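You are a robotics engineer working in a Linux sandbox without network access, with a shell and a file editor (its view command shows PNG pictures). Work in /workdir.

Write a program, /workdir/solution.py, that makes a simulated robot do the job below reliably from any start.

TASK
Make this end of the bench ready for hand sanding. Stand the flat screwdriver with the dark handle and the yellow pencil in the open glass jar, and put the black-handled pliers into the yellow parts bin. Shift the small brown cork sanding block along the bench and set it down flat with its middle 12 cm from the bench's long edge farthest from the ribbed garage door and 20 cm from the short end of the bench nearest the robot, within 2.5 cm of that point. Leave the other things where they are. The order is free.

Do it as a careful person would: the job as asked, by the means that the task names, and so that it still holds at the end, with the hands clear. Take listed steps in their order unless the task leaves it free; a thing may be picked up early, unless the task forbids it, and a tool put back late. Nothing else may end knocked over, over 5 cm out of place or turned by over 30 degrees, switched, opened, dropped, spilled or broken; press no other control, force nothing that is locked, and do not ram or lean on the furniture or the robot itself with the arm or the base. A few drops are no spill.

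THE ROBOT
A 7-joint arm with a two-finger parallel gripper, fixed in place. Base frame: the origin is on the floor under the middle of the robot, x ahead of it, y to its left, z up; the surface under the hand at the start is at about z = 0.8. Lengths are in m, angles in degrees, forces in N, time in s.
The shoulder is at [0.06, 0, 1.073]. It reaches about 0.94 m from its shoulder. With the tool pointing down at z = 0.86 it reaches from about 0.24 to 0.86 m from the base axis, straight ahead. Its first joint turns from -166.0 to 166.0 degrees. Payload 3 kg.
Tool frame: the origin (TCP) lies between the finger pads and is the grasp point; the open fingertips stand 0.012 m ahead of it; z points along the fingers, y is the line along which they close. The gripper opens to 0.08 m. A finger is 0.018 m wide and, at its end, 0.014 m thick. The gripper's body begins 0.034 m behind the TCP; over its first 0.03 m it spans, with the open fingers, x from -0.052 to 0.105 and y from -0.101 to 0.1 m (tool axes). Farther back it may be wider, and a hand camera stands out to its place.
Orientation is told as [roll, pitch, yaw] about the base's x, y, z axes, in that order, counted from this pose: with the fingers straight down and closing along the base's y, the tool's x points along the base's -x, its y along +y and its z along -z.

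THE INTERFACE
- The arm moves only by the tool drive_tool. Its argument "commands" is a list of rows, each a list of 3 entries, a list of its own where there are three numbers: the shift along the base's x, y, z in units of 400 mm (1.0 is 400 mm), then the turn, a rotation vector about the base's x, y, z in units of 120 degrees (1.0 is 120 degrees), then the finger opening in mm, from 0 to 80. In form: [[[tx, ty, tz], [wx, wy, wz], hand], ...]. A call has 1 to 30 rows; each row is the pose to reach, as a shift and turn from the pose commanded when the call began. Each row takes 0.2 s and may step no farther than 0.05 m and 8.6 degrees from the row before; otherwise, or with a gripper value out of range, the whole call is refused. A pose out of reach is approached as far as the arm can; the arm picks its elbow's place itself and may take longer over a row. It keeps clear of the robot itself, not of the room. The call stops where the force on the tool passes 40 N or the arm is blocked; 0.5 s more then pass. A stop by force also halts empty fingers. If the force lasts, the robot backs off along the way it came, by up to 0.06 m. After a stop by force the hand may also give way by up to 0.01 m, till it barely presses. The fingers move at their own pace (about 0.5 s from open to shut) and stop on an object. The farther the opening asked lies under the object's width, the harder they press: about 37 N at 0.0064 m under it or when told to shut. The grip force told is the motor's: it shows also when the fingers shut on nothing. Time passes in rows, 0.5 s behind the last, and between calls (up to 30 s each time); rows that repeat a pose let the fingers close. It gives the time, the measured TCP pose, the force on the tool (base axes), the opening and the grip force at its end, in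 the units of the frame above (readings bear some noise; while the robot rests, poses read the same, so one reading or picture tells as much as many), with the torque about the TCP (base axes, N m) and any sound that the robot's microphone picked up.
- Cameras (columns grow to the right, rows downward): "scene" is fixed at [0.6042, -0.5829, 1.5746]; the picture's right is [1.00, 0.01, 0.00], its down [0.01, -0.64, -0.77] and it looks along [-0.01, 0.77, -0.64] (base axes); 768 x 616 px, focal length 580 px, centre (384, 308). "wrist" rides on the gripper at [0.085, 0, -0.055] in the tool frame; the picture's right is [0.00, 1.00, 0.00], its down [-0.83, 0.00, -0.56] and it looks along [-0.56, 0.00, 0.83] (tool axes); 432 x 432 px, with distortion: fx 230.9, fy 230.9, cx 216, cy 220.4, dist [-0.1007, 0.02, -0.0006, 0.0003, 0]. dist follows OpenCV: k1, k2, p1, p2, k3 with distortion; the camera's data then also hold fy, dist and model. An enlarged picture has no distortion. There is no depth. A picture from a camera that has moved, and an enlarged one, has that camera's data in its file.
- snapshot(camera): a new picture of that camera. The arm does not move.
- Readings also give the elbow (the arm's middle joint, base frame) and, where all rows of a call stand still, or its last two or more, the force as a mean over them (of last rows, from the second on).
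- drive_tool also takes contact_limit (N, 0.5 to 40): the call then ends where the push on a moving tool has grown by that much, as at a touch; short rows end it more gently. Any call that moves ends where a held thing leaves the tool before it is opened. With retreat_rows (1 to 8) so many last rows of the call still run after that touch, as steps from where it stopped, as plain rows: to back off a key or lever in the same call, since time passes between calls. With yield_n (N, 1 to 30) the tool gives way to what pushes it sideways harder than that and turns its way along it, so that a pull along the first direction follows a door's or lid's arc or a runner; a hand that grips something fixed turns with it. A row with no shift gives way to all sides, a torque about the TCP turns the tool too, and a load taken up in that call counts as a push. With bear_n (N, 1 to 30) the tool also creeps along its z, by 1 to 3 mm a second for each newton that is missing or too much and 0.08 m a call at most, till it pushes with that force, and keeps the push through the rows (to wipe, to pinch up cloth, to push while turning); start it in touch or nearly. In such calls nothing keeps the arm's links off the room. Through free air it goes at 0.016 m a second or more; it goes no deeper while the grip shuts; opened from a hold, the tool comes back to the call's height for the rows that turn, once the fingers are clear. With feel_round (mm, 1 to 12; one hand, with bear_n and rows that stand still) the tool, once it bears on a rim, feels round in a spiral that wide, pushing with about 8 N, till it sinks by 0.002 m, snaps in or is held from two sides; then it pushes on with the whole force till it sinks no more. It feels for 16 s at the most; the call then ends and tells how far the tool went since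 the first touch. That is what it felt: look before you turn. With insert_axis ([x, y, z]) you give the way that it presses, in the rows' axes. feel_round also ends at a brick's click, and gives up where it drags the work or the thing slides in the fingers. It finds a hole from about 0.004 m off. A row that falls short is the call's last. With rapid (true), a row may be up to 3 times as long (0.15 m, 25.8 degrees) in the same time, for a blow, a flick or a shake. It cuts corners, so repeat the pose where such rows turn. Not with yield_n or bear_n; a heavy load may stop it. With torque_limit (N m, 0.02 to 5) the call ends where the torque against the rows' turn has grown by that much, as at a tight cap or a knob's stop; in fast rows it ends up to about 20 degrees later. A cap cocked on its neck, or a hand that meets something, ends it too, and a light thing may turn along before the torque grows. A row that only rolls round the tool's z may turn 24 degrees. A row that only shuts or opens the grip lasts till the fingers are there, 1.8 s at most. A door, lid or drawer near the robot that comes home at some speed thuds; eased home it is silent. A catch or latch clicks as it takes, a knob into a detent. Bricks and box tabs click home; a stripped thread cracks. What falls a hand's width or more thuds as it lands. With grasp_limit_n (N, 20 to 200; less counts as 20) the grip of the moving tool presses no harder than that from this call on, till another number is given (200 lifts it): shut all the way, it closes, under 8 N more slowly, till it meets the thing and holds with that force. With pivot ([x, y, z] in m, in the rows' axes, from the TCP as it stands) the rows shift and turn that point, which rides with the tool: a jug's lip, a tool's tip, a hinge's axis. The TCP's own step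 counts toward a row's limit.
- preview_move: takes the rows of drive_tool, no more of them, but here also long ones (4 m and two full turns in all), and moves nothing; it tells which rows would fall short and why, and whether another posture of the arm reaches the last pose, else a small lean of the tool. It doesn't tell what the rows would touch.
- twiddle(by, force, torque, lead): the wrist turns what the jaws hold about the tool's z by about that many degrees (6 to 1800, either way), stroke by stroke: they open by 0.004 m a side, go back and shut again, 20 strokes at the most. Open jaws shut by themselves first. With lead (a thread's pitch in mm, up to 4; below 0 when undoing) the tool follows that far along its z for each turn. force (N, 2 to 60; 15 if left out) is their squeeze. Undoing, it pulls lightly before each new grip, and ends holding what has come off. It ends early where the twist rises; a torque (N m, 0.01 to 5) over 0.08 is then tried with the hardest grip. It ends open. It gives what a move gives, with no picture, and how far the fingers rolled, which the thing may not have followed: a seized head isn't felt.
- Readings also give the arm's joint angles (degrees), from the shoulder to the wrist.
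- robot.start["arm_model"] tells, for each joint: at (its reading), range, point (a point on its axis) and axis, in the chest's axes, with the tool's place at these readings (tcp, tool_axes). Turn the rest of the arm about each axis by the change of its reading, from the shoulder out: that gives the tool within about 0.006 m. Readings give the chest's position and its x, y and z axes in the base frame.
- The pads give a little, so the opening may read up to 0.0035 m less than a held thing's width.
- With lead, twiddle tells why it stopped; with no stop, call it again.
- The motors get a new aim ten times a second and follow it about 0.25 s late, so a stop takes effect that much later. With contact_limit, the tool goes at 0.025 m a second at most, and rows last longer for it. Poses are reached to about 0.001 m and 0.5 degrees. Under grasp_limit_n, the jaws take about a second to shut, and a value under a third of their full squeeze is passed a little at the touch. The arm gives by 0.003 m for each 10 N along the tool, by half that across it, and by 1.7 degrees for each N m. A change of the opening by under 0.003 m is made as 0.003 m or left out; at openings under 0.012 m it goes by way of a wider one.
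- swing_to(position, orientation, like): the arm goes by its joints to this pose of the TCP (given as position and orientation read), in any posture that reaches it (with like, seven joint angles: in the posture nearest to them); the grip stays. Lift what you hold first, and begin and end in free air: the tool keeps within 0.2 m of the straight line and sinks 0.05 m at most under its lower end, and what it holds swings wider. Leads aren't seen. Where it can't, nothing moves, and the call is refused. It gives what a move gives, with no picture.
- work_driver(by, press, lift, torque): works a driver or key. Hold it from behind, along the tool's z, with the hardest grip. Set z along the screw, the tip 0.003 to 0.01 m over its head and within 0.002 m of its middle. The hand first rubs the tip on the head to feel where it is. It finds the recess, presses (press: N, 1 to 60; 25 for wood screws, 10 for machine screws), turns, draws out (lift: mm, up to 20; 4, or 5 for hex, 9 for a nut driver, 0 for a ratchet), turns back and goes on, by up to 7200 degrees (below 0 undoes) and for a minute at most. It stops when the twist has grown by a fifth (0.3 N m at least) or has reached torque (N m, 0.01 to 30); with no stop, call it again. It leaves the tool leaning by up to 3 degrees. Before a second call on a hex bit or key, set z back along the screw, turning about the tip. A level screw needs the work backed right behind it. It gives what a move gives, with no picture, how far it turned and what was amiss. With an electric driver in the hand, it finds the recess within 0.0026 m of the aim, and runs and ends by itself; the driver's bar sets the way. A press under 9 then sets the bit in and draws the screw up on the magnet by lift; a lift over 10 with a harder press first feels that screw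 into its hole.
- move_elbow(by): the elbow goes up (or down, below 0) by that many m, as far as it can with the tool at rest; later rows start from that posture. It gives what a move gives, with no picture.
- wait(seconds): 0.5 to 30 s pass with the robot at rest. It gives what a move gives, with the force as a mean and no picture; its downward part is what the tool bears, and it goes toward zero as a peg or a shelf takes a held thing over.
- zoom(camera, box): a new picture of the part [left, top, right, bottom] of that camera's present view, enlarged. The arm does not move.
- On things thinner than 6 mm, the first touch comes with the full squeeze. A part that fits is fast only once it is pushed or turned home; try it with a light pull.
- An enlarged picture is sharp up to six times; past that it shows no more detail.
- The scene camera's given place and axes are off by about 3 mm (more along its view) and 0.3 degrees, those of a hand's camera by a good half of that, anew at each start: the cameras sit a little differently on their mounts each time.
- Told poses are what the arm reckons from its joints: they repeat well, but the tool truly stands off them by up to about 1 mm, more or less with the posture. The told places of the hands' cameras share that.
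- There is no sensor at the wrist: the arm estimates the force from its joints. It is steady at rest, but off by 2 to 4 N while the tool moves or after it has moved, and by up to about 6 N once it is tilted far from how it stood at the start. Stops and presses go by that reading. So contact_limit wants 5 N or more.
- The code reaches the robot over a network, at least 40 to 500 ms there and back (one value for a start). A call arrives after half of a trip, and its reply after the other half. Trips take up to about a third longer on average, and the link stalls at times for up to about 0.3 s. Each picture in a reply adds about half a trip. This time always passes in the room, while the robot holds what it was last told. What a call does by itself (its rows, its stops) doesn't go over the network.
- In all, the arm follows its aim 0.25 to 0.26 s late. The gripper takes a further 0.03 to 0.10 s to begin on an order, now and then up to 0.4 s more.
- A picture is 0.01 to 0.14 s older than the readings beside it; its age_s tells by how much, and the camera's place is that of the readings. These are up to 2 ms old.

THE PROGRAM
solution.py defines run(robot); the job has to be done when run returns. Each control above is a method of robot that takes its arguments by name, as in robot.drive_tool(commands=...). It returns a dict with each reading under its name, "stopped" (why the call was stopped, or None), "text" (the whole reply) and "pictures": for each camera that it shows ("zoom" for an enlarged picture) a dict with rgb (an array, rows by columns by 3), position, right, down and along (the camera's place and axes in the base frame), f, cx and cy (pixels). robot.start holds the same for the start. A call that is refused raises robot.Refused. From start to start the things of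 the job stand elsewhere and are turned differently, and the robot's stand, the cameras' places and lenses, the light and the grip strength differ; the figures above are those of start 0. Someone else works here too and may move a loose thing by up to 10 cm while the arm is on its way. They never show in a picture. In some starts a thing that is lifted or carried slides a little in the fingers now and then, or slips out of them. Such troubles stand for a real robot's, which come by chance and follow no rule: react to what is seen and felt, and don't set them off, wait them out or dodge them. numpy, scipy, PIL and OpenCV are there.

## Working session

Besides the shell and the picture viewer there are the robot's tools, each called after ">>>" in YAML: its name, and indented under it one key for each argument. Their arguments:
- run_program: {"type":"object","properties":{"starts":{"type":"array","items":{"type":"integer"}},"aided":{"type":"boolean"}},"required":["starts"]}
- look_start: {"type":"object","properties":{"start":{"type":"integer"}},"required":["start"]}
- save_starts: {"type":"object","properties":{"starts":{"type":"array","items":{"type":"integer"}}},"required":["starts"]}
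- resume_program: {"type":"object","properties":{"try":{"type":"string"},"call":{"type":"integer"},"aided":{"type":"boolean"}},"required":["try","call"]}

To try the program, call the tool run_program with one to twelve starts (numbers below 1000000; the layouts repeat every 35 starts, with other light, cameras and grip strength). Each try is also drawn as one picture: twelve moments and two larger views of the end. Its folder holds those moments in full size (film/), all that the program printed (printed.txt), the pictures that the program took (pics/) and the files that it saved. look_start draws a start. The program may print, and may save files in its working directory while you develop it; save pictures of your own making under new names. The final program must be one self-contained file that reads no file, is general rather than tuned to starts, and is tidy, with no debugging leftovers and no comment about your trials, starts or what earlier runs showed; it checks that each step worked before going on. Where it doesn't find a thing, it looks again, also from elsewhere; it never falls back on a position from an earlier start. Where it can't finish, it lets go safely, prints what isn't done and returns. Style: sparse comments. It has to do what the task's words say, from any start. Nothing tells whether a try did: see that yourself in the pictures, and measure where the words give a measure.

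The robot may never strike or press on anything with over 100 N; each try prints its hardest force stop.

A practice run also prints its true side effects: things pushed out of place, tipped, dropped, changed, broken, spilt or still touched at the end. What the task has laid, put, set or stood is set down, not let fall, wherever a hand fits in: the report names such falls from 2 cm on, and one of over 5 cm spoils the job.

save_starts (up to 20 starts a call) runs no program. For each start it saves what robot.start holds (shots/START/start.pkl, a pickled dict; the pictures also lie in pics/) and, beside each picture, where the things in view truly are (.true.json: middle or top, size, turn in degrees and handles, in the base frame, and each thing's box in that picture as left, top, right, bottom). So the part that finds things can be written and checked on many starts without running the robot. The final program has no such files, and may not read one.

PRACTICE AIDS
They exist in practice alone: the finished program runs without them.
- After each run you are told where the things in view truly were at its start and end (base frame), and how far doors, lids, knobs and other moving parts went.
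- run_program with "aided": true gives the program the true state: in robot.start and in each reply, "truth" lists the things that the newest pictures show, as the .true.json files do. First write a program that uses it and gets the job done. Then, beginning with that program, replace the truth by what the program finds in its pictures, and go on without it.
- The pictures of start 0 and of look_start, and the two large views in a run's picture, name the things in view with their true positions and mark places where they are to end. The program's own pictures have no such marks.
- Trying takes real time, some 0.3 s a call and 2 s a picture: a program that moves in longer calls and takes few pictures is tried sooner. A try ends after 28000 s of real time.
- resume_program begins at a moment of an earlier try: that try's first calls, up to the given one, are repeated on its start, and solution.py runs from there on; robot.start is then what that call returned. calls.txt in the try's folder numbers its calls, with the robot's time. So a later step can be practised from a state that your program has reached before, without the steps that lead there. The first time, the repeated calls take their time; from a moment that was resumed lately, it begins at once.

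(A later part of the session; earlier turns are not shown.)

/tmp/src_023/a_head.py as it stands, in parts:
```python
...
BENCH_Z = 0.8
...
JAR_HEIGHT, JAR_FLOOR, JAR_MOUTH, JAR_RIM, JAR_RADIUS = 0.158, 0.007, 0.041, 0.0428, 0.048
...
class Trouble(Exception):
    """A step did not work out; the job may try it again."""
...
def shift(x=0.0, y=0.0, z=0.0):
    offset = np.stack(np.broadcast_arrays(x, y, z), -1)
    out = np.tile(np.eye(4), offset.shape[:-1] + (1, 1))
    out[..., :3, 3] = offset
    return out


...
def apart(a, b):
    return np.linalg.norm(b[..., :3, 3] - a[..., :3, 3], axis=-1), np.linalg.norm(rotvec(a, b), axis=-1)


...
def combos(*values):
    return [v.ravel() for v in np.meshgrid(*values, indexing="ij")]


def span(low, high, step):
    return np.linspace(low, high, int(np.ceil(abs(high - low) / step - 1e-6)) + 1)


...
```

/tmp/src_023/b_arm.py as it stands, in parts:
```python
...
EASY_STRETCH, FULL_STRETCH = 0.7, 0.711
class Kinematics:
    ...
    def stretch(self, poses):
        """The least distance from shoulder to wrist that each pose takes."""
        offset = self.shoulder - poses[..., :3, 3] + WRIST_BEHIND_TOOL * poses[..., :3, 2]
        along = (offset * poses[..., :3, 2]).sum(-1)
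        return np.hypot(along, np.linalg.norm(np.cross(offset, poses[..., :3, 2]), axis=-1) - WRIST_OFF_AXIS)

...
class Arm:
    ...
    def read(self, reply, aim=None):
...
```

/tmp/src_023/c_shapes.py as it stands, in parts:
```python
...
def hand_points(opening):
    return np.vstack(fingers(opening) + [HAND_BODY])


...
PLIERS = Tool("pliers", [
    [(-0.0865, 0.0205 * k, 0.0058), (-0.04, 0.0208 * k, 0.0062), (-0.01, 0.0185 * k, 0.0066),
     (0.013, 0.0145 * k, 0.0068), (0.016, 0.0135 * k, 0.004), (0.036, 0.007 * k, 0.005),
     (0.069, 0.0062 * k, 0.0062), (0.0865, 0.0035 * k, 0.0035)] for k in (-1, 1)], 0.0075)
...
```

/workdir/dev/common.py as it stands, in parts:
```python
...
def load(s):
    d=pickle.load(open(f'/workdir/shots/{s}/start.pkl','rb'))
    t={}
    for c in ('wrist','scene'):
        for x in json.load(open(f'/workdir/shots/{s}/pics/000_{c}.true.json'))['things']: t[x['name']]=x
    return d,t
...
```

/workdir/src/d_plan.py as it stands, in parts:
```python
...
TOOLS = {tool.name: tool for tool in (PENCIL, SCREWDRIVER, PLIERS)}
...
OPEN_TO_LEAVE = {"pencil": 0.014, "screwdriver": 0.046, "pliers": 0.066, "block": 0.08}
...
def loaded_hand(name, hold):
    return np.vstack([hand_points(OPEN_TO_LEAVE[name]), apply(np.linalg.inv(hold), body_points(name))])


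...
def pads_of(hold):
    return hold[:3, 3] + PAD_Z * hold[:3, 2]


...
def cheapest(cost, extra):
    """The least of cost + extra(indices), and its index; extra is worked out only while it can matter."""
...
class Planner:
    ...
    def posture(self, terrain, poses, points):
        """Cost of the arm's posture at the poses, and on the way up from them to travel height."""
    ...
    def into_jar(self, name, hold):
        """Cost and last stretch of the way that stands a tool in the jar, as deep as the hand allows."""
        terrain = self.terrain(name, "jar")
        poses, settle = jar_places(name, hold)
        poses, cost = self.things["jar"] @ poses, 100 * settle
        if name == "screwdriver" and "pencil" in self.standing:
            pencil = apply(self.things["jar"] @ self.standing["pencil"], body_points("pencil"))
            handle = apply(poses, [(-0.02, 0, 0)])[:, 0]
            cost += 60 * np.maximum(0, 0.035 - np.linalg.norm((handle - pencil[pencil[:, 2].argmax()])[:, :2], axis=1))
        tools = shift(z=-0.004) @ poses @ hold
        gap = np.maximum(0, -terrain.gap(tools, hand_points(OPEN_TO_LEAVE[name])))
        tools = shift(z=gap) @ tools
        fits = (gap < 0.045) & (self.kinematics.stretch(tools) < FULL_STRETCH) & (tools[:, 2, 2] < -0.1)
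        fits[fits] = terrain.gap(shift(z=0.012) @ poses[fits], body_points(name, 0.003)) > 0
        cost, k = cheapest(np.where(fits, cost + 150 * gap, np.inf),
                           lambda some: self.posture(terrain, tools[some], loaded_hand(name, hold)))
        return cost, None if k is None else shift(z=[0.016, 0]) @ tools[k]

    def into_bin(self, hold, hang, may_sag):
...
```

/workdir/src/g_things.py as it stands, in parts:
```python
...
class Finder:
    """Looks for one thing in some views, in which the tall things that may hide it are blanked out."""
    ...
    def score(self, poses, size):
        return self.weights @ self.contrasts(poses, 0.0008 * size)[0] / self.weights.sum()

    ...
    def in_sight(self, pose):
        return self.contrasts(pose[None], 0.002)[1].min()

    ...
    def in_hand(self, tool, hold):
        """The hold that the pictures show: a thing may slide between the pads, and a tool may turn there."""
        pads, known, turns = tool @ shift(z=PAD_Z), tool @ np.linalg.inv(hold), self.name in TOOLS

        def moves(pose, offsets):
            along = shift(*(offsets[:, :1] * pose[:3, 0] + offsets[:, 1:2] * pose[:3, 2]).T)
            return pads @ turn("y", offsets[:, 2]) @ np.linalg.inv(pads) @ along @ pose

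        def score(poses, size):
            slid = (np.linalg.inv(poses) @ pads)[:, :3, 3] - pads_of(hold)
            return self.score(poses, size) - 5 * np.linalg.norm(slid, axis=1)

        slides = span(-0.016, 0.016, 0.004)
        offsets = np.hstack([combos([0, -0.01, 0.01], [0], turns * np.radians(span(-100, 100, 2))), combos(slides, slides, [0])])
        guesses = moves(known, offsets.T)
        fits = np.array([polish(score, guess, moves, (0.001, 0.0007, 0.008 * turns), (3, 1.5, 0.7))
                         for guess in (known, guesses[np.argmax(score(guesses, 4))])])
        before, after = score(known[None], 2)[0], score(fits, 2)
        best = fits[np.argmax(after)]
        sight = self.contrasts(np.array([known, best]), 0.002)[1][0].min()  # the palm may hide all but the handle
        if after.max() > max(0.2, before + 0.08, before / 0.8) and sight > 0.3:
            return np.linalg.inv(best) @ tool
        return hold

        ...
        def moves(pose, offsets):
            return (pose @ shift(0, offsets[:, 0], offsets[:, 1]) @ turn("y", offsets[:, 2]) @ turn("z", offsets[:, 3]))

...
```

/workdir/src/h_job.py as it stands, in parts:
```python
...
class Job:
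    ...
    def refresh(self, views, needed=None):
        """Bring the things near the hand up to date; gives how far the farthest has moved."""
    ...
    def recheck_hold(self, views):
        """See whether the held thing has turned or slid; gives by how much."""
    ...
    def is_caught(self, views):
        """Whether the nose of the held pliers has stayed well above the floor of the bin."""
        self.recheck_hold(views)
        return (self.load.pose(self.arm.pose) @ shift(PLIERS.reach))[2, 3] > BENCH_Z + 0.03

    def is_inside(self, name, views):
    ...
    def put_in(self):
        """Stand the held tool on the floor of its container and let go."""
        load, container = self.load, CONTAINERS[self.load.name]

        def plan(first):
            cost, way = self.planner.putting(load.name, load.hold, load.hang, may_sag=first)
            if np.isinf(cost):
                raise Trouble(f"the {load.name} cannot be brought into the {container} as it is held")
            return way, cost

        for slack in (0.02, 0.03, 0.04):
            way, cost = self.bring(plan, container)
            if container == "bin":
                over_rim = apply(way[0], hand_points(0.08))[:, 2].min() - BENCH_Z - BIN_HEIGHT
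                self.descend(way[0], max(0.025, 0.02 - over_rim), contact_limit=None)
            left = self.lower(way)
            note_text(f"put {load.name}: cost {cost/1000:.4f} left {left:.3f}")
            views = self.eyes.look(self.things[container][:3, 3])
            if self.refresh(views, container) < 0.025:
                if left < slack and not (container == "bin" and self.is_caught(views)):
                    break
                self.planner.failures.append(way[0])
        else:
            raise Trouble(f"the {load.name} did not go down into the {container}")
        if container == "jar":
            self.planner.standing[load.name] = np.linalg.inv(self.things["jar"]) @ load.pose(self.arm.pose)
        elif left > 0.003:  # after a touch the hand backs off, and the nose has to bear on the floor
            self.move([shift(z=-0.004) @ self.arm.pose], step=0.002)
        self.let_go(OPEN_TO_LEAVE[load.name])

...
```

```bash
cd /workdir && cat dev/t_plan.py && (cd dev && python t_plan.py "range(0,35,2)" > /tmp/p0_old & cd dev && python t_plan.py "range(1,35,2)" > /tmp/p1_old; wait) && python - <<'E'
def sub(p,a,b):
    s=open(p).read(); assert s.count(a)==1,(p,a,s.count(a)); open(p,'w').write(s.replace(a,b))
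g,h,d='src/g_things.py','src/h_job.py','src/d_plan.py'
sub(g,'''            slid = (np.linalg.inv(poses) @ pads)[:, :3, 3] - pads_of(hold)
            return self.score(poses, size) - 5 * np.linalg.norm(slid, axis=1)
''','''            slid = np.linalg.norm((np.linalg.inv(poses) @ pads)[:, :3, 3] - pads_of(hold), axis=1)
            return self.score(poses, size) - 5 * slid - 0.6 * (self.name != "pliers") * apart(known, poses)[1]
''')
sub(g,'''        offsets = np.hstack([combos([0, -0.01, 0.01], [0], turns * np.radians(span(-100, 100, 2))), combos(slides, slides, [0])])
        guesses = moves(known, offsets.T)
''','''        angles = turns * np.radians(span(-100, 100, 2))
        guesses = moves(known, np.hstack([combos([0, -0.01, 0.01], [0], angles), combos(slides, slides, [0])]).T)
''')
sub(h,'''        """Whether the nose of the held pliers has stayed well above the floor of the bin."""
        self.recheck_hold(views)
        return (self.load.pose(self.arm.pose) @ shift(PLIERS.reach))[2, 3] > BENCH_Z + 0.03
''','''        """Whether the held tool has been swung aside, as by a rim, instead of reaching down into its container."""
        self.recheck_hold(views)
        pose = self.load.pose(self.arm.pose)
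        if self.load.name == "pliers":
            return (pose @ shift(PLIERS.reach))[2, 3] > BENCH_Z + 0.03
        finder = Finder(self.load.name, views, {})
        return finder.in_sight(pose) > 0.3 and finder.score(pose[None], 2)[0] < 0.05
''')
sub(h,'''            if self.refresh(views, container) < 0.025:
                if left < slack and not (container == "bin" and self.is_caught(views)):
                    break
                self.planner.failures.append(way[0])
''','''            steady, caught = self.refresh(views, container) < 0.025, self.is_caught(views)
            if steady and left < slack and not caught:
                break
            if steady:
                self.planner.failures.append(way[0])
            if caught:
                raise Trouble(f"the {load.name} caught on the rim of the {container}")
''')
sub(d,'''        """Cost and last stretch of the way that stands a tool in the jar, as deep as the hand allows."""''',
'''        """Cost and way of standing a tool in the jar: tip through the middle of the mouth, then as deep as can be."""''')
sub(d,'''        fits = (gap < 0.045) & (self.kinematics.stretch(tools) < FULL_STRETCH) & (tools[:, 2, 2] < -0.1)
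''','''        tips = tools @ np.linalg.inv(hold) @ shift(-np.sign(hold[0, 3]) * TOOLS[name].reach)
        entries = shift(*(self.things["jar"] @ shift(z=JAR_HEIGHT - 0.01) - tips)[:, :3, 3].T) @ tools
        ways = np.array([entries, shift(z=0.03) @ tools, tools])
        fits = (gap < 0.045) & (self.kinematics.stretch(ways).max(0) < FULL_STRETCH) & (tools[:, 2, 2] < -0.1)
''')
sub(d,'''        cost, k = cheapest(np.where(fits, cost + 150 * gap, np.inf),
                           lambda some: self.posture(terrain, tools[some], loaded_hand(name, hold)))
        return cost, None if k is None else shift(z=[0.016, 0]) @ tools[k]
''','''        cost, k = cheapest(np.where(fits, cost + 150 * gap, np.inf), lambda some: np.maximum(
            self.posture(terrain, entries[some], loaded_hand(name, hold)),
            self.posture(terrain, tools[some], hand_points(OPEN_TO_LEAVE[name]))))
        return cost, None if k is None else ways[:, k]
''')
E
./build.sh; cd dev; (python t_plan.py "range(0,35,2)" > /tmp/p0 & python t_plan.py "range(1,35,2)" > /tmp/p1; wait); sort -n /tmp/p0_old /tmp/p1_old > /tmp/pa; sort -n /tmp/p0 /tmp/p1 > /tmp/pb; paste -d'\n' /tmp/pa /tmp/pb | cut -c1-200
```

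```text
from lib import *
import time,sys
deg=np.degrees
def hs(h): return f'{h[0,3]*1000:.0f}/{deg(tilt_of(h)):.0f}{"F" if h[0,0]>0 else "B"}'
def slope(p,h): return -deg(np.arcsin((p@np.linalg.inv(h))[2,0]))
for s in eval(sys.argv[1]):
    d,t=load(s); K=Kinematics(d); pl=Planner(K); pl.things.update(truth_things(t,bench(t))); pl.bench=true_bench(t); o=f'{s:2d} '; t0=time.time()
    goal=apply(pl.bench,[(.2,.3,0)])[0]
    for name in ('pencil','pliers','screwdriver'):
        try:
            h,places=pl.for_tool(name,goal,True); st=''
            if places is not None:
                h0=aligned(h); pl.things.pop(name); pl.things[name]=pl.laying(name,h0,h0,*places)[1]; h,places=pl.for_tool(name,goal,True); st=f'S({hs(h0)})' if places is None else 'STAGE AGAIN'
            pl.things.pop(name); c,w=pl.putting(name,h)
            o+=f'|{name[:3]} {st} {hs(h)} {c:.1f}'
            if name!='pliers': pl.standing[name]=np.linalg.inv(pl.things['jar'])@w[-1]@np.linalg.inv(h)
            else:
                o+=f' z{(w[-1][2,3]-.8)*1000:.0f}'
                for a in (25,55,80):
                    c,w=pl.putting(name,swung(h,np.radians(a)),np.radians(a)); o+=f' [{a}: {c:.1f}'+(f' z{(w[-1][2,3]-.8)*1000:.0f}]' if w is not None else ']')
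        except Trouble as e: o+=f'| {name} FAIL'; pl.things.pop(name,0)
    try: o+='|block '+hs(pl.for_block(goal)[0])
    except Trouble: o+='|block FAIL'
    print(o,f'{time.time()-t0:.0f}s',flush=True)
 0 |pen S(0/0F) -61/45F 1.4|pli S(51/-20B) -68/30B 8.0 z137 [25: 9.1 z154] [55: 7.5 z126] [80: 10.2 z147]|scr  -77/33F 1.3|block 0/0F 11s
 0 |pen S(0/0F) -61/45F 1.4|pli S(51/-20B) -68/30B 8.0 z137 [25: 9.1 z154] [55: 7.5 z126] [80: 10.2 z147]|scr  -77/33F 1.3|block 0/0F 14s
 1 |pen S(30/0F) -61/45F 1.4|pli S(-15/0B) -68/30B 8.9 z146 [25: 9.9 z154] [55: 11.9 z137] [80: 11.5 z146]|scr  -75/3F 1.5|block -1/15F 10s
 1 |pen S(30/0F) -61/45F 1.4|pli S(-15/0B) -68/30B 8.9 z146 [25: 9.9 z154] [55: 11.9 z137] [80: 11.5 z146]|scr  -75/3F 1.5|block -1/15F 12s
 2 |pen S(0/0F) -61/45F 1.4|pli S(-15/0F) -68/42F 7.0 z116 [25: 7.5 z116] [55: 7.9 z126] [80: 8.3 z126]|scr  -77/33F 1.2|block 0/0F 15s
 2 |pen S(0/0F) -61/45F 1.4|pli S(-15/0F) -68/42F 7.0 z116 [25: 7.5 z116] [55: 7.9 z126] [80: 8.3 z126]|scr  -77/33F 1.2|block 0/0F 18s
 3 |pen S(0/0F) -61/45F 1.4|pli S(-15/0F) -68/30B 7.8 z126 [25: 9.0 z137] [55: 8.1 z126] [80: 9.9 z136]|scr  -76/18F 1.3|block 1/-15B 13s
 3 |pen S(0/0F) -61/45F 1.4|pli S(-15/0F) -68/30B 7.8 z126 [25: 9.0 z137] [55: 8.1 z126] [80: 9.9 z136]|scr  -76/18F 1.3|block 1/-15B 15s
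 4 |pen S(0/0F) -61/45F 1.7|pli  -68/42F 5.7 z97 [25: 6.9 z116] [55: 7.2 z115] [80: 7.7 z126]|scr  -77/33F 1.4|block 43/-15F 14s
 4 |pen S(0/0F) -61/45F 1.8|pli  -68/42F 5.7 z97 [25: 6.9 z116] [55: 7.2 z115] [80: 7.7 z126]|scr  -77/33F 1.3|block 43/-15F 16s
 5 |pen  -60/20F 4.1|pli  -67/15F 6.5 z114 [25: 5.8 z96] [55: 5.9 z96] [80: 7.5 z114]|scr  -77/33F 1.3|block 0/0F 11s
 5 |pen  -60/20F 4.1|pli  -67/15F 6.5 z114 [25: 5.8 z96] [55: 5.9 z96] [80: 7.5 z114]|scr  -77/33F 1.3|block 0/0F 13s
 6 |pen S(0/0B) -61/32F 4.0|pli S(51/-20B) -67/15B 7.4 z125 [25: 8.4 z136] [55: 8.8 z125] [80: 10.1 z136]|scr  -75/3F 3.3|block 0/0F 12s
 6 |pen S(0/0B) -61/45F 4.0|pli S(51/-20B) -67/15B 7.4 z125 [25: 8.4 z136] [55: 8.8 z125] [80: 10.1 z136]|scr S(-12/3B) -77/33B 2.0|block 0/0F 16s
 7 |pen  -60/20F 4.0|pli S(-16/20F) -67/15B 6.5 z114 [25: 7.9 z125] [55: 6.4 z96] [80: 9.2 z136]|scr  -77/33F 1.2|block -1/15F 12s
 7 |pen  -60/20F 4.0|pli S(-16/20F) -67/15B 6.5 z114 [25: 7.9 z125] [55: 6.4 z96] [80: 9.2 z136]|scr  -77/33F 1.2|block -1/15F 14s
 8 |pen  -61/32F 2.7|pli  -68/42F 5.4 z97 [25: 5.7 z97] [55: 6.6 z106] [80: 7.1 z116]|scr  -77/33B 1.3|block 0/0F 15s
 8 |pen  -61/32F 2.7|pli  -68/42F 5.4 z97 [25: 5.7 z97] [55: 6.6 z106] [80: 7.1 z116]|scr  -77/33B 1.3|block 0/0F 16s
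 9 |pen S(0/0F) -61/45F 1.4|pli S(-15/0F) -68/30B 10.5 z153 [25: inf] [55: inf] [80: inf]|scr  -77/33F 1.3|block 0/0F 9s
 9 |pen S(0/0F) -61/45F 1.4|pli S(-15/0F) -68/30B 10.5 z153 [25: inf] [55: inf] [80: inf]|scr  -77/33F 1.3|block 0/0F 11s
10 |pen S(0/0F) -61/45F 1.4|pli  -66/0B 8.2 z134 [25: 8.3 z134] [55: 9.1 z135] [80: 9.9 z145]|scr  -77/33F 1.2|block 1/-15F 9s
10 |pen S(0/0F) -61/45F 1.4|pli  -66/0B 8.2 z134 [25: 8.3 z134] [55: 9.1 z135] [80: 9.9 z145]|scr  -77/33F 1.2|block 1/-15F 13s
11 |pen S(0/0F) -61/45F 1.4|pli  -68/42F 5.4 z97 [25: 5.7 z97] [55: 7.0 z106] [80: 7.3 z116]|scr  -76/18F 1.2|block 0/0B 15s
11 |pen S(0/0F) -61/45F 1.4|pli  -68/42F 5.4 z97 [25: 5.7 z97] [55: 7.0 z106] [80: 7.3 z116]|scr  -76/18F 1.2|block 0/0B 18s
12 |pen  -60/20F 4.0|pli  -67/15F 6.5 z114 [25: 7.7 z125] [55: 7.9 z125] [80: 9.0 z136]|scr  -76/18F 1.5|block 0/0F 9s
12 |pen  -60/20F 4.2|pli  -67/15F 6.5 z114 [25: 7.7 z125] [55: 7.9 z125] [80: 9.0 z136]|scr  -76/18F 1.6|block 0/0F 11s
13 |pen S(0/0F) -61/45F 1.4|pli  -67/15B 6.6 z114 [25: 8.0 z136] [55: 7.5 z104] [80: 9.7 z136]|scr  -77/33F 1.3|block 0/0F 12s
13 |pen S(0/0F) -61/45F 1.4|pli  -67/15B 6.6 z114 [25: 8.0 z136] [55: 7.5 z104] [80: 9.7 z136]|scr  -77/33F 1.3|block 0/0F 15s
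14 |pen S(30/0F) -61/45F 1.4|pli  -66/0B 8.1 z134 [25: 6.6 z113] [55: 6.4 z103] [80: 6.9 z103]|scr  -76/18F 1.4|block 0/0F 13s
14 |pen S(30/0F) -61/45F 1.4|pli  -66/0B 8.1 z134 [25: 6.6 z113] [55: 6.4 z103] [80: 6.9 z103]|scr  -76/18F 1.4|block 0/0F 16s
15 |pen  -60/20F 4.1|pli S(-15/0F) -67/15F 6.6 z114 [25: 7.7 z125] [55: 7.9 z125] [80: 9.1 z136]|scr  -77/33F 1.4|block -1/15F 15s
15 |pen  -60/20F 4.1|pli S(-15/0F) -67/15F 6.6 z114 [25: 7.7 z125] [55: 7.9 z125] [80: 9.1 z136]|scr  -77/33F 1.3|block -1/15F 16s
16 |pen S(-1/20F) -61/45F 1.4|pli S(-71/20B) -67/15B 7.8 z125 [25: 8.8 z145] [55: 9.7 z125] [80: 11.3 z136]|scr  -76/18F 1.3|block -1/15F 14s
16 |pen S(-1/20F) -61/45F 1.4|pli S(-71/20B) -67/15B 7.8 z125 [25: 8.8 z145] [55: 9.7 z125] [80: 11.3 z136]|scr  -76/18F 1.3|block -1/15F 18s
17 |pen S(0/0F) -61/45F 1.4|pli S(-14/-20F) -68/42F 6.2 z97 [25: 6.5 z116] [55: 7.0 z116] [80: 7.5 z127]|scr  -77/33F 1.3|block 0/0F 20s
17 |pen S(0/0F) -61/45F 1.4|pli S(-14/-20F) -68/42F 6.2 z97 [25: 6.5 z116] [55: 7.0 z116] [80: 7.5 z127]|scr  -77/33F 1.3|block 0/0F 22s
18 |pen S(0/0F) -61/45F 1.4|pli S(-15/0F) -67/15B 6.8 z114 [25: 8.0 z125] [55: 7.1 z104] [80: 9.5 z136]|scr  -77/33F 1.3|block -1/15F 14s
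18 |pen S(0/0F) -61/45F 1.4|pli S(-15/0F) -67/15B 6.8 z114 [25: 8.0 z125] [55: 7.1 z104] [80: 9.5 z136]|scr  -77/33F 1.3|block -1/15F 16s
19 |pen  -60/20F 4.0|pli  -68/30F 6.1 z105 [25: 6.9 z115] [55: 7.0 z116] [80: 7.5 z115]|scr  -77/33F 1.4|block 0/0F 11s
19 |pen  -60/20F 4.1|pli  -68/30F 6.1 z105 [25: 6.9 z115] [55: 7.0 z116] [80: 7.5 z115]|scr  -77/33F 1.4|block 0/0F 13s
20 |pen S(0/0F) -61/45F 1.4|pli  -67/15F 6.5 z114 [25: 7.7 z125] [55: 7.2 z115] [80: 9.4 z136]|scr  -77/33F 1.2|block 0/0B 11s
20 |pen S(0/0F) -61/45F 1.4|pli  -67/15F 6.5 z114 [25: 7.7 z125] [55: 7.2 z115] [80: 9.4 z136]|scr  -77/33F 1.2|block 0/0B 13s
21 |pen  -61/32F 2.7|pli  -68/30F 7.7 z126 [25: 8.7 z137] [55: 8.4 z126] [80: 9.3 z137]|scr  -77/33F 1.1|block -1/15F 10s
21 |pen  -61/32F 2.7|pli  -68/30F 7.7 z126 [25: 8.7 z137] [55: 8.4 z126] [80: 9.3 z137]|scr  -77/33F 1.1|block -1/15F 12s
22 |pen S(-1/20F) -61/45F 1.4|pli  -68/42F 5.4 z97 [25: 5.6 z97] [55: 6.4 z106] [80: 6.8 z116]|scr  -76/18B 1.4|block 0/0F 15s
22 |pen S(-1/20F) -61/45F 1.4|pli  -68/42F 5.4 z97 [25: 5.6 z97] [55: 6.4 z106] [80: 6.8 z116]|scr  -76/18B 1.4|block 0/0F 19s
23 |pen S(0/0F) -61/45F 1.4|pli  -68/42F 5.7 z97 [25: 5.6 z97] [55: 6.4 z106] [80: 6.9 z116]|scr  -77/33F 1.3|block 0/0F 13s
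23 |pen S(0/0F) -61/45F 1.4|pli  -68/42F 5.7 z97 [25: 5.6 z97] [55: 6.4 z106] [80: 6.9 z116]|scr  -77/33F 1.3|block 0/0F 15s
24 |pen  -60/20F 4.0|pli  -67/15B 6.6 z114 [25: 8.2 z136] [55: 7.9 z115] [80: 9.2 z136]|scr  -77/33F 1.2|block 0/0B 7s
24 |pen  -60/20F 4.0|pli  -67/15B 6.6 z114 [25: 8.2 z136] [55: 7.9 z115] [80: 9.2 z136]|scr  -77/33F 1.2|block 0/0B 9s
25 |pen  -61/32F 2.6|pli S(-14/-20B) -67/15B 8.1 z136 [25: 8.7 z145] [55: 10.0 z125] [80: 11.8 z136]|scr  -77/33F 1.4|block 0/0F 10s
25 |pen  -61/32F 2.8|pli S(-14/-20B) -67/15B 8.1 z136 [25: 8.7 z145] [55: 10.0 z125] [80: 11.8 z136]|scr  -77/33F 1.4|block 0/0F 12s
26 |pen S(29/20F) -61/45F 1.5|pli S(50/0B) -67/15B 7.3 z125 [25: 8.0 z125] [55: 9.1 z136] [80: 9.4 z136]|scr  -77/33B 1.3|block 1/-15F 14s
26 |pen S(29/20F) -61/45F 1.6|pli S(50/0B) -67/15B 7.3 z125 [25: 8.0 z125] [55: 9.1 z136] [80: 9.4 z136]|scr  -77/33B 1.4|block 1/-15F 17s
27 |pen  -60/20F 4.0|pli S(50/0F) -67/15B 8.2 z125 [25: 8.8 z145] [55: 9.8 z125] [80: 11.3 z136]|scr  -76/18B 1.5|block 0/0F 11s
27 |pen  -60/20F 4.1|pli S(50/0F) -67/15B 8.2 z125 [25: 8.8 z145] [55: 9.8 z125] [80: 11.3 z136]|scr  -76/18B 1.5|block 0/0F 13s
28 |pen  -61/32F 2.9|pli  -68/30F 8.0 z126 [25: 8.9 z137] [55: 8.4 z126] [80: 10.3 z136]|scr  -77/33F 1.3|block -1/15F 8s
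28 |pen  -61/32F 3.3|pli  -68/30F 8.0 z126 [25: 8.9 z137] [55: 8.4 z126] [80: 10.3 z136]|scr  -77/33F 1.5|block -1/15F 9s
29 |pen S(1/-20B) -61/45F 1.6|pli S(-15/0F) -68/42F 5.6 z97 [25: 6.7 z116] [55: 7.4 z126] [80: 8.6 z137]|scr  -76/18F 1.6|block 1/-15B 21s
29 |pen S(1/-20B) -61/45F 1.8|pli S(-15/0F) -68/42F 5.6 z97 [25: 6.7 z116] [55: 7.4 z126] [80: 8.6 z137]|scr  -76/18F 1.6|block 1/-15B 21s
30 |pen  -61/45F 1.4|pli  -68/42F 5.4 z97 [25: 5.6 z97] [55: 6.2 z106] [80: 6.8 z116]|scr  -77/33B 1.1|block 0/0F 17s
30 |pen  -61/45F 1.4|pli  -68/42F 5.4 z97 [25: 5.6 z97] [55: 6.2 z106] [80: 6.8 z116]|scr  -77/33B 1.1|block 0/0F 17s
31 |pen S(-1/20F) -61/45F 1.9|pli  -68/30F 6.0 z105 [25: 6.7 z115] [55: 7.0 z115] [80: 8.4 z126]|scr  -76/18B 1.5|block 44/-30F 15s
31 |pen S(-1/20F) -61/45F 2.3|pli  -68/30F 6.0 z105 [25: 6.7 z115] [55: 7.0 z115] [80: 8.4 z126]|scr  -76/18B 1.6|block 44/-30F 16s
32 |pen  -60/20F 4.0|pli S(-14/-20B) -67/15B 6.9 z114 [25: 7.9 z125] [55: 8.3 z125] [80: 9.0 z125]|scr  -77/33F 1.2|block -1/15F 12s
32 |pen  -60/20F 4.0|pli S(-14/-20B) -67/15B 6.9 z114 [25: 7.9 z125] [55: 8.3 z125] [80: 9.0 z125]|scr  -77/33F 1.2|block -1/15F 13s
33 |pen  -60/20F 5.2|pli  -68/42F 5.6 z97 [25: 5.6 z97] [55: 6.7 z106] [80: 6.9 z116]|scr  -76/18F 2.2|block 2/-30F 11s
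33 |pen  -60/20F 6.0|pli  -68/42F 5.6 z97 [25: 5.6 z97] [55: 6.7 z106] [80: 6.9 z116]|scr  -76/18F 2.4|block 2/-30F 12s
34 |pen S(0/0F) -61/45F 1.4|pli  -67/15B 6.9 z114 [25: 7.8 z125] [55: 8.0 z125] [80: 8.8 z125]|scr  -77/33F 1.3|block 43/-15F 12s
34 |pen S(0/0F) -61/45F 1.4|pli  -67/15B 6.9 z114 [25: 7.8 z125] [55: 8.0 z125] [80: 8.8 z125]|scr  -77/33F 1.3|block 43/-15F 14s
```

```bash
cd /workdir && cat build.sh && wc -l src/*.py dev/spy.py && cat src/a_head.py src/b_arm.py src/c_shapes.py
```

```text
#!/bin/bash
cd /workdir; cat src/[a-y]_*.py dev/spy.py > solution.py; python -m pyflakes solution.py 2>/dev/null; python -c "import ast;ast.parse(open('solution.py').read())"
   90 src/a_head.py
  176 src/b_arm.py
  126 src/c_shapes.py
  373 src/d_plan.py
  157 src/e_view.py
  154 src/f_bench.py
  256 src/g_things.py
  443 src/h_job.py
   69 dev/spy.py
 1844 total
"""Tidy the end of the bench: pencil and screwdriver into the jar, pliers into the bin, cork block to its place."""
import contextlib

import cv2
import numpy as np
from scipy import ndimage, optimize, spatial
from scipy.spatial.transform import Rotation

UP = np.array([0.0, 0.0, 1.0])
TOOL_DOWN = np.diag([-1.0, 1.0, -1.0])

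BENCH_Z = 0.8
BENCH_WIDTH = 0.84
GOAL_FROM_END, GOAL_FROM_EDGE = 0.20, 0.12
JAR_HEIGHT, JAR_FLOOR, JAR_MOUTH, JAR_RIM, JAR_RADIUS = 0.158, 0.007, 0.041, 0.0428, 0.048
BIN_LENGTH, BIN_WIDTH, BIN_HEIGHT, BIN_LIP, BIN_FLOOR = 0.235, 0.15, 0.125, 0.07, 0.003
BLOCK_LENGTH, BLOCK_WIDTH, BLOCK_HEIGHT = 0.11, 0.062, 0.03


class Trouble(Exception):
    """A step did not work out; the job may try it again."""


# ---------------------------------------------------------------- geometry

def turn(axis, angle):
    """Rigid transforms for turns about the x, y or z axis."""
    angle = np.asarray(angle, float)
    i, j = {"x": (1, 2), "y": (2, 0), "z": (0, 1)}[axis]
    out = np.tile(np.eye(4), angle.shape + (1, 1))
    out[..., i, i] = out[..., j, j] = np.cos(angle)
    out[..., j, i], out[..., i, j] = np.sin(angle), -np.sin(angle)
    return out


def shift(x=0.0, y=0.0, z=0.0):
    offset = np.stack(np.broadcast_arrays(x, y, z), -1)
    out = np.tile(np.eye(4), offset.shape[:-1] + (1, 1))
    out[..., :3, 3] = offset
    return out


def frame(rotation, position):
    out = np.eye(4)
    out[:3, :3], out[:3, 3] = rotation, position
    return out


def flat(x, y, heading=0.0):
    """Frame on the bench top."""
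    return shift(x, y, BENCH_Z) @ turn("z", heading)


def heading(pose):
    return np.arctan2(pose[..., 1, 0], pose[..., 0, 0])


def apply(pose, points):
    return np.asarray(points) @ np.swapaxes(pose[..., :3, :3], -1, -2) + pose[..., None, :3, 3]


def unit(v):
    return v / np.maximum(np.linalg.norm(v, axis=-1, keepdims=True), 1e-9)


def rotvec(a, b):
    """Rotation vector, in base axes, that turns pose a into pose b."""
    return Rotation.from_matrix(b[..., :3, :3] @ np.swapaxes(a[..., :3, :3], -1, -2)).as_rotvec()


def apart(a, b):
    return np.linalg.norm(b[..., :3, 3] - a[..., :3, 3], axis=-1), np.linalg.norm(rotvec(a, b), axis=-1)


def blend(a, b, t):
    return frame(Rotation.from_rotvec(t * rotvec(a, b)).as_matrix() @ a[:3, :3], (1 - t) * a[:3, 3] + t * b[:3, 3])


def combos(*values):
    return [v.ravel() for v in np.meshgrid(*values, indexing="ij")]


def span(low, high, step):
    return np.linspace(low, high, int(np.ceil(abs(high - low) / step - 1e-6)) + 1)


def circle(count):
    angle = np.arange(count) * 2 * np.pi / count
    return np.c_[np.cos(angle), np.sin(angle), np.zeros(count)]


# ---------------------------------------------------------------- arm

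FELL_SHORT = "the arm fell short"
WRIST_BEHIND_TOOL, WRIST_OFF_AXIS = 0.21, 0.088
EASY_STRETCH, FULL_STRETCH = 0.7, 0.711


class Kinematics:
    def __init__(self, start):
        model = start["arm_model"]
        chest = frame(np.array(start["chest axes"]).T, start["chest position"])
        self.points = apply(chest, model["point"])
        self.axes = unit(np.array(model["axis"]) @ chest[:3, :3].T)
        self.tool = chest @ frame(Rotation.from_matrix(np.array(model["tool_axes"]).T).as_matrix(), model["tcp"])
        self.at = np.radians(model["at"])
        self.low, self.high = np.radians(model["range"]).T
        self.low[3] = np.radians(44)  # the elbow stays short of full stretch
        self.shoulder = self.points[1]

    def forward(self, q):
        """Tool poses, joint points and joint axes for rows of joint angles."""
        pose = np.tile(np.eye(4), (len(q), 1, 1))
        points, axes = [], []
        for point, axis, angle in zip(self.points, self.axes, (q - self.at).T):
            points.append(pose[:, :3, :3] @ point + pose[:, :3, 3])
            axes.append(pose[:, :3, :3] @ axis)
            step = np.tile(np.eye(4), (len(q), 1, 1))
            step[:, :3, :3] = Rotation.from_rotvec(angle[:, None] * axis).as_matrix()
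            step[:, :3, 3] = point - step[:, :3, :3] @ point
            pose = pose @ step
        return pose @ self.tool, np.stack(points, 1), np.stack(axes, 1)

    def bearing(self, points):
        return np.arctan2(points[..., 1] - self.shoulder[1], points[..., 0] - self.shoulder[0])

    def stretch(self, poses):
        """The least distance from shoulder to wrist that each pose takes."""
        offset = self.shoulder - poses[..., :3, 3] + WRIST_BEHIND_TOOL * poses[..., :3, 2]
        along = (offset * poses[..., :3, 2]).sum(-1)
        return np.hypot(along, np.linalg.norm(np.cross(offset, poses[..., :3, 2]), axis=-1) - WRIST_OFF_AXIS)

    def raised(self, poses, heights):
        """The poses higher up, and drawn in where that would overstretch the arm."""
        limit = np.maximum(self.stretch(poses), EASY_STRETCH)
        poses = shift(z=heights) @ poses
        inward = unit((self.shoulder - poses[..., :3, 3]) * [1, 1, 0])
        for _ in range(3):
            poses[..., :3, 3] += inward * np.maximum(0, self.stretch(poses) - limit)[..., None]
        return poses

    def solve(self, poses, seed=None):
        """Elbow-up joint angles for the poses, and how awkward each is (infinite when out of reach)."""
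        if seed is None:
            bearing = self.bearing(poses[:, :3, 3] - 0.2 * poses[:, :3, 2])
            r = poses[:, :3, :3] @ TOOL_DOWN
            yaw = np.arctan2(r[:, 1, 0] - r[:, 0, 1], r[:, 0, 0] + r[:, 1, 1])
            middle = (self.low[6] + self.high[6]) / 2
            q = np.tile(np.radians([0.0, 10, 0, 105, 0, 65, 0]), (len(poses), 1))
            q[:, 0], q[:, 6] = bearing, (bearing - yaw - middle + np.pi) % (2 * np.pi) - np.pi + middle
        else:
            q = np.array(np.broadcast_to(seed, (len(poses), 7)))
        for step in range(36):
            tool, points, axes = self.forward(q)
            error = np.c_[poses[:, :3, 3] - tool[:, :3, 3], 0.3 * rotvec(tool, poses)]
            jacobian = np.concatenate([np.cross(axes, tool[:, None, :3, 3] - points), 0.3 * axes], 2)
            ease = -q * np.array([0, 0, 0.5, 0, 0.08, 0, 0]) * (step < 26)
            error -= np.einsum("nji,nj->ni", jacobian, ease)
            normal = np.swapaxes(jacobian, 1, 2) @ jacobian + 1e-4 * np.eye(6)
            move = ease + (jacobian @ np.linalg.solve(normal, error[..., None]))[..., 0]
            q = np.clip(q + move / np.maximum(1, np.abs(move).max(1, keepdims=True) / 0.3), self.low, self.high)
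        distance, angle = apart(self.forward(q)[0], poses)
        room = np.degrees(np.minimum(q - self.low, self.high - q))
        cost = (np.maximum(0, 1 - room / [25, 25, 25, 14, 25, 60, 35]) ** 2 @ [1, 1, 1, 1, 1, 3, 2]
                + 0.2 * q[:, 4] ** 2 + 0.2 * q[:, 2] ** 2)
        reached = (distance < 0.001) & (angle < 0.01) & (np.delete(room, 3, 1).min(1) > 6)
        return q, np.where(reached, cost, np.inf)

    def solids(self, q):
        """Convex hulls round the links, for blanking them out of pictures."""
        tool, points, axes = (a[0] for a in self.forward(q[None]))
        ball = np.vstack([circle(8), circle(8)[:, [0, 2, 1]], circle(8)[:, [2, 0, 1]]])
        knots = [points[1] - 0.33 * UP, points[1], points[3], points[5], points[6], tool[:3, 3] - 0.14 * tool[:3, 2]]
        radii = (0.11, 0.115, 0.115, 0.1, 0.07, 0.055)
        return [np.vstack([knots[k] + radii[k] * ball, knots[k + 1] + radii[k + 1] * ball]) for k in range(5)]

    def links(self, q):
        """Points on the underside of the wrist and forearm."""
        _, points, axes = self.forward(q)
        elbow, wrist, side = points[:, 3], points[:, 5], axes[:, 5]
        balls = [(wrist + k * side, 0.058) for k in (-0.075, 0, 0.075)]
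        balls += [(wrist + t * (elbow - wrist) + k * side, 0.05) for t in (0.25, 0.5, 0.8) for k in (-0.06, 0.06)]
        shell = np.vstack([circle(10), circle(8) * 0.7 - UP * 0.71, -UP])
        return np.concatenate([centre[:, None] + radius * shell for centre, radius in balls], 1)


class Arm:
    def __init__(self, robot):
        self.robot = robot
        self.kinematics = Kinematics(robot.start)
        self.grip = 0.08
        self.read(robot.start)

    def read(self, reply, aim=None):
        orientation = Rotation.from_euler("xyz", reply["orientation"], degrees=True).as_matrix()
        self.pose = frame(orientation @ TOOL_DOWN, reply["position"])
        self.joints = np.radians(reply["joint angles"])
        self.opening = reply["opening"]
        self.force = np.array(reply["wrist_force"])
        self.aim = self.pose
        if aim is not None and not reply["stopped"] and self.is_at(aim):
            self.aim = aim
        return reply["stopped"]

    def is_at(self, pose):
        distance, angle = apart(self.pose, pose)
        return distance < 0.005 and angle < 0.035

    def rows(self, poses):
        return [[((p[:3, 3] - self.aim[:3, 3]) / 0.4).tolist(), (np.degrees(rotvec(self.aim, p)) / 120).tolist(),
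                 float(np.clip(self.grip * 1000, 0, 80))] for p in poses]

    def follow(self, poses, step=0.035, **options):
        """Drive through the poses; gives the reason if the arm stopped early."""
        path, last = [], self.aim
        for pose in poses:
            distance, angle = apart(last, pose)
            count = int(max(distance / step, angle / np.radians(7))) + 1
            path += [blend(last, pose, (k + 1) / count) for k in range(count)]
            last = pose
        while path:
            part = path[:30]
            part = part[:next((k for k, p in enumerate(part) if apart(self.aim, p)[1] > 2.9), 30)]
            path = path[len(part):]
            stopped = self.read(self.robot.drive_tool(commands=self.rows(part), **options), part[-1])
            if stopped:
                return stopped
            if not self.is_at(part[-1]):
                self.read(self.robot.wait(seconds=0.5), part[-1])
                if not self.is_at(part[-1]):
                    return FELL_SHORT
        return None

    def set_grip(self, opening):
        self.grip = opening
        self.follow([self.aim] * 4)

    def lift_elbow(self, joints):
        """Bring the elbow back up if it has sunk well under where it is in the given posture."""
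        planned, now = self.kinematics.forward(np.array([joints, self.joints]))[1][:, 3, 2]
        if now < planned - 0.04:
            self.read(self.robot.move_elbow(by=float(planned - now)), self.aim)

    def swing(self, pose, joints):
        angles = Rotation.from_matrix(pose[:3, :3] @ TOOL_DOWN).as_euler("xyz", degrees=True)
        try:
            reply = self.robot.swing_to(position=pose[:3, 3].tolist(), orientation=angles.tolist(),
                                        like=np.degrees(joints).tolist())
        except self.robot.Refused as refusal:
            return str(refusal)
        return self.read(reply, pose) or (None if self.is_at(pose) else FELL_SHORT)

    def is_wound_up(self):
        """Whether the hand is high and the elbow far back and to one side, where the robot's own body may trap it."""
        return self.pose[2, 3] > BENCH_Z + 0.3 and self.joints[1] < -0.6 and abs(self.joints[2]) > 0.6

    def unwind(self, pose):
        """Swing to a pose in the usual posture; if there is no way, first open the elbow, then stand the arm up."""
        goal = self.kinematics.solve(pose[None])[0][0]
        for elbow, lean in ((50, 1), (25, 0)):
            if self.swing(pose, goal) is None:
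                return
            q = self.joints * [1, lean, 1, 1, 1, 1, 1]
            q[3] = np.radians(elbow)
            self.swing(self.kinematics.forward(q[None])[0][0], q)
        self.swing(pose, goal)

# ---------------------------------------------------------------- shapes

def tapered_box(levels, step):
    """Surface points of a solid given as (z, x_low, x_high, y_low, y_high) levels."""
    levels = np.array(levels, float)
    points = []
    for k, (a, b) in enumerate(zip(levels, levels[1:])):
        ts = span(0, 1, step / abs(b[0] - a[0]))
        for t in ts:
            z, x0, x1, y0, y1 = a + t * (b - a)
            x, y = combos(span(x0, x1, step), span(y0, y1, step))
            cap = (k == 0 and t == 0) or (k == len(levels) - 2 and t == 1)
            keep = cap | np.isin(x, (x0, x1)) | np.isin(y, (y0, y1))
            points.append(np.c_[x, y, np.full(len(x), z)][keep])
    return np.vstack(points)


FINGER = tapered_box([(0.012, -0.009, 0.009, 0, 0.0148), (-0.005, -0.009, 0.009, 0, 0.015),
                      (-0.022, -0.0105, 0.0105, 0.012, 0.0265), (-0.034, -0.0105, 0.0105, 0.012, 0.0265)], 0.0065)
PALM = np.vstack([
    tapered_box([(-0.034, -0.019, 0.019, -0.1, 0.1), (-0.05, -0.023, 0.023, -0.104, 0.104)], 0.009),
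    tapered_box([(-0.06, -0.025, 0.025, -0.104, 0.104), (-0.1, -0.032, 0.032, -0.104, 0.104),
                 (-0.16, -0.04, 0.04, -0.1, 0.1)], 0.022)])
FITTINGS = [
    tapered_box([(-0.044, -0.053, -0.03, -0.017, 0.017), (-0.084, -0.053, -0.03, -0.017, 0.017)], 0.01),
    tapered_box([(-0.048, 0.085, 0.1, -0.014, 0.014), (-0.06, 0.073, 0.107, -0.014, 0.014),
                 (-0.09, 0.073, 0.107, -0.014, 0.014)], 0.012),
    np.array([(0.03 + 0.045 * t, y, -0.087 + 0.02 * t) for t in span(0, 1, 0.2) for y in (-0.006, 0.006)]),
    np.vstack([0.048 * circle(14) + z * UP for z in span(-0.1, -0.29, 0.03)])]
HAND_BODY = np.vstack([PALM] + FITTINGS)
PAD_Z = 0.0035
CAMERA = frame(np.array([[0, 1, 0], [-0.829, 0, -0.559], [-0.559, 0, 0.829]]).T, [0.085, 0, -0.055])


def fingers(opening):
    finger = FINGER + [0, opening / 2, 0]
    return [finger, finger * [1, -1, 1]]


def hand_points(opening):
    return np.vstack(fingers(opening) + [HAND_BODY])


class Tool:
    """A long thing made of tubes, each a list of (x, y, radius) stations; +x is its working end."""

    def __init__(self, name, tubes, axis_height, pitch=0.0):
        self.name = name
        self.tubes = [np.array(t, float) for t in tubes]
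        self.resting = shift(z=axis_height) @ turn("y", pitch)
        self.reach = max(t[:, 0].max() for t in self.tubes)
        self.balls = np.vstack([np.c_[[np.interp(span(t[0, 0], t[-1, 0], 0.004), t[:, 0], c) for c in t.T]].T
                                for t in self.tubes])

    def points(self, grow=0.0):
        around = np.roll(circle(8), 1, axis=1)
        return np.vstack([[x, y, 0] + (r + grow) * around for x, y, r in self.balls[::2].tolist() + [self.balls[-1]]])

    def width(self, x):
        near = self.balls[np.abs(self.balls[:, 0] - x) < 0.008]
        return 2 * (np.abs(near[:, 1]) + near[:, 2]).max() if len(near) else 0.0


PENCIL = Tool("pencil", [[(-0.0735, 0, 0.0036), (0.057, 0, 0.0038), (0.0735, 0, 0.0008)]], 0.0037)
SCREWDRIVER = Tool("screwdriver", [[
    (-0.1075, 0, 0.009), (-0.103, 0, 0.0135), (-0.085, 0, 0.0157), (-0.043, 0, 0.0157), (-0.02, 0, 0.0108),
    (-0.006, 0, 0.0125), (0.003, 0, 0.008), (0.005, 0, 0.003), (0.1075, 0, 0.003)]], 0.0125, np.radians(3))
PLIERS = Tool("pliers", [
    [(-0.0865, 0.0205 * k, 0.0058), (-0.04, 0.0208 * k, 0.0062), (-0.01, 0.0185 * k, 0.0066),
     (0.013, 0.0145 * k, 0.0068), (0.016, 0.0135 * k, 0.004), (0.036, 0.007 * k, 0.005),
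     (0.069, 0.0062 * k, 0.0062), (0.0865, 0.0035 * k, 0.0035)] for k in (-1, 1)], 0.0075)

# Boxes (x_low, x_high, y_low, y_high, height) in the thing's own frame.
BLOCK_BOXES = [(-BLOCK_LENGTH / 2, BLOCK_LENGTH / 2, -BLOCK_WIDTH / 2, BLOCK_WIDTH / 2, BLOCK_HEIGHT)]
SANDER_BOXES = [(-0.065, 0.122, -0.055, 0.055, 0.05), (-0.02, 0.12, -0.04, 0.04, 0.177), (-0.115, 0, -0.022, 0.022, 0.165),
                (-0.085, 0.138, -0.058, 0.058, 0.026), (-0.18, -0.11, -0.012, 0.012, 0.13)]
BIN_BOXES = [(-0.1175, 0.1175, -0.075, -0.068, BIN_HEIGHT), (-0.1175, 0.1175, 0.068, 0.075, BIN_HEIGHT),
             (-0.1175, -0.105, -0.075, 0.075, BIN_HEIGHT), (0.11, 0.1175, -0.075, 0.075, BIN_HEIGHT),
             (-0.1175, 0.1175, -0.075, 0.075, BIN_FLOOR)]


class Terrain:
    """Heights of whatever the hand has to stay above."""
    CELL, HALF = 0.002, 1.3

    def __init__(self, level=0.0):
        self.heights = np.full((int(2 * self.HALF / self.CELL),) * 2, BENCH_Z + level, np.float32)

    def cells(self, points):
        index = np.clip(((points[..., :2] + self.HALF) / self.CELL).astype(np.int32), 0, len(self.heights) - 1)
        return index[..., 0], index[..., 1]

    def window(self, pose, radius):
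        """The cells round a pose, and their coordinates in its frame."""
        low = np.clip(((pose[:2, 3] - radius + self.HALF) / self.CELL).astype(int), 0, len(self.heights))
        high = np.clip(low + int(2 * radius / self.CELL) + 2, 0, len(self.heights))
        x, y = np.meshgrid(*[(np.arange(a, b) + 0.5) * self.CELL - self.HALF - c
                             for a, b, c in zip(low, high, pose[:2, 3])], indexing="ij")
        c, s = np.cos(heading(pose)), np.sin(heading(pose))
        return self.heights[low[0]:high[0], low[1]:high[1]], c * x + s * y, c * y - s * x

    def add_boxes(self, pose, boxes, side, top):
        cells, x, y = self.window(pose, 1.5 * np.abs(boxes)[:, :4].max() + side)
        for x0, x1, y0, y1, height in boxes:
            inside = np.hypot(x - np.clip(x, x0, x1), y - np.clip(y, y0, y1)) <= side
            cells[inside] = np.maximum(cells[inside], BENCH_Z + height + (top if height > 0.01 else 0))

    def add_ring(self, pose, inner, outer, height):
        cells, x, y = self.window(pose, outer)
        inside = (np.hypot(x, y) >= inner) & (np.hypot(x, y) <= outer)
        cells[inside] = np.maximum(cells[inside], BENCH_Z + height)

    def add_tool(self, pose, tool, side, top):
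        for centre, radius in zip(apply(pose, tool.balls * [1, 1, 0]), tool.balls[:, 2]):
            self.add_ring(shift(*centre), 0, radius + side, centre[2] - BENCH_Z + radius + top)

    def clearance(self, points):
        """How far each set of points could sink."""
        return (points[..., 2] - self.heights[self.cells(points)]).min(-1)

    def gap(self, poses, points):
        poses, points = poses.reshape(-1, 4, 4).astype(np.float32), points.astype(np.float32)
        return np.concatenate([self.clearance(apply(poses[k:k + 400], points)) for k in range(0, len(poses), 400)]
                              + [np.zeros(0)])
```

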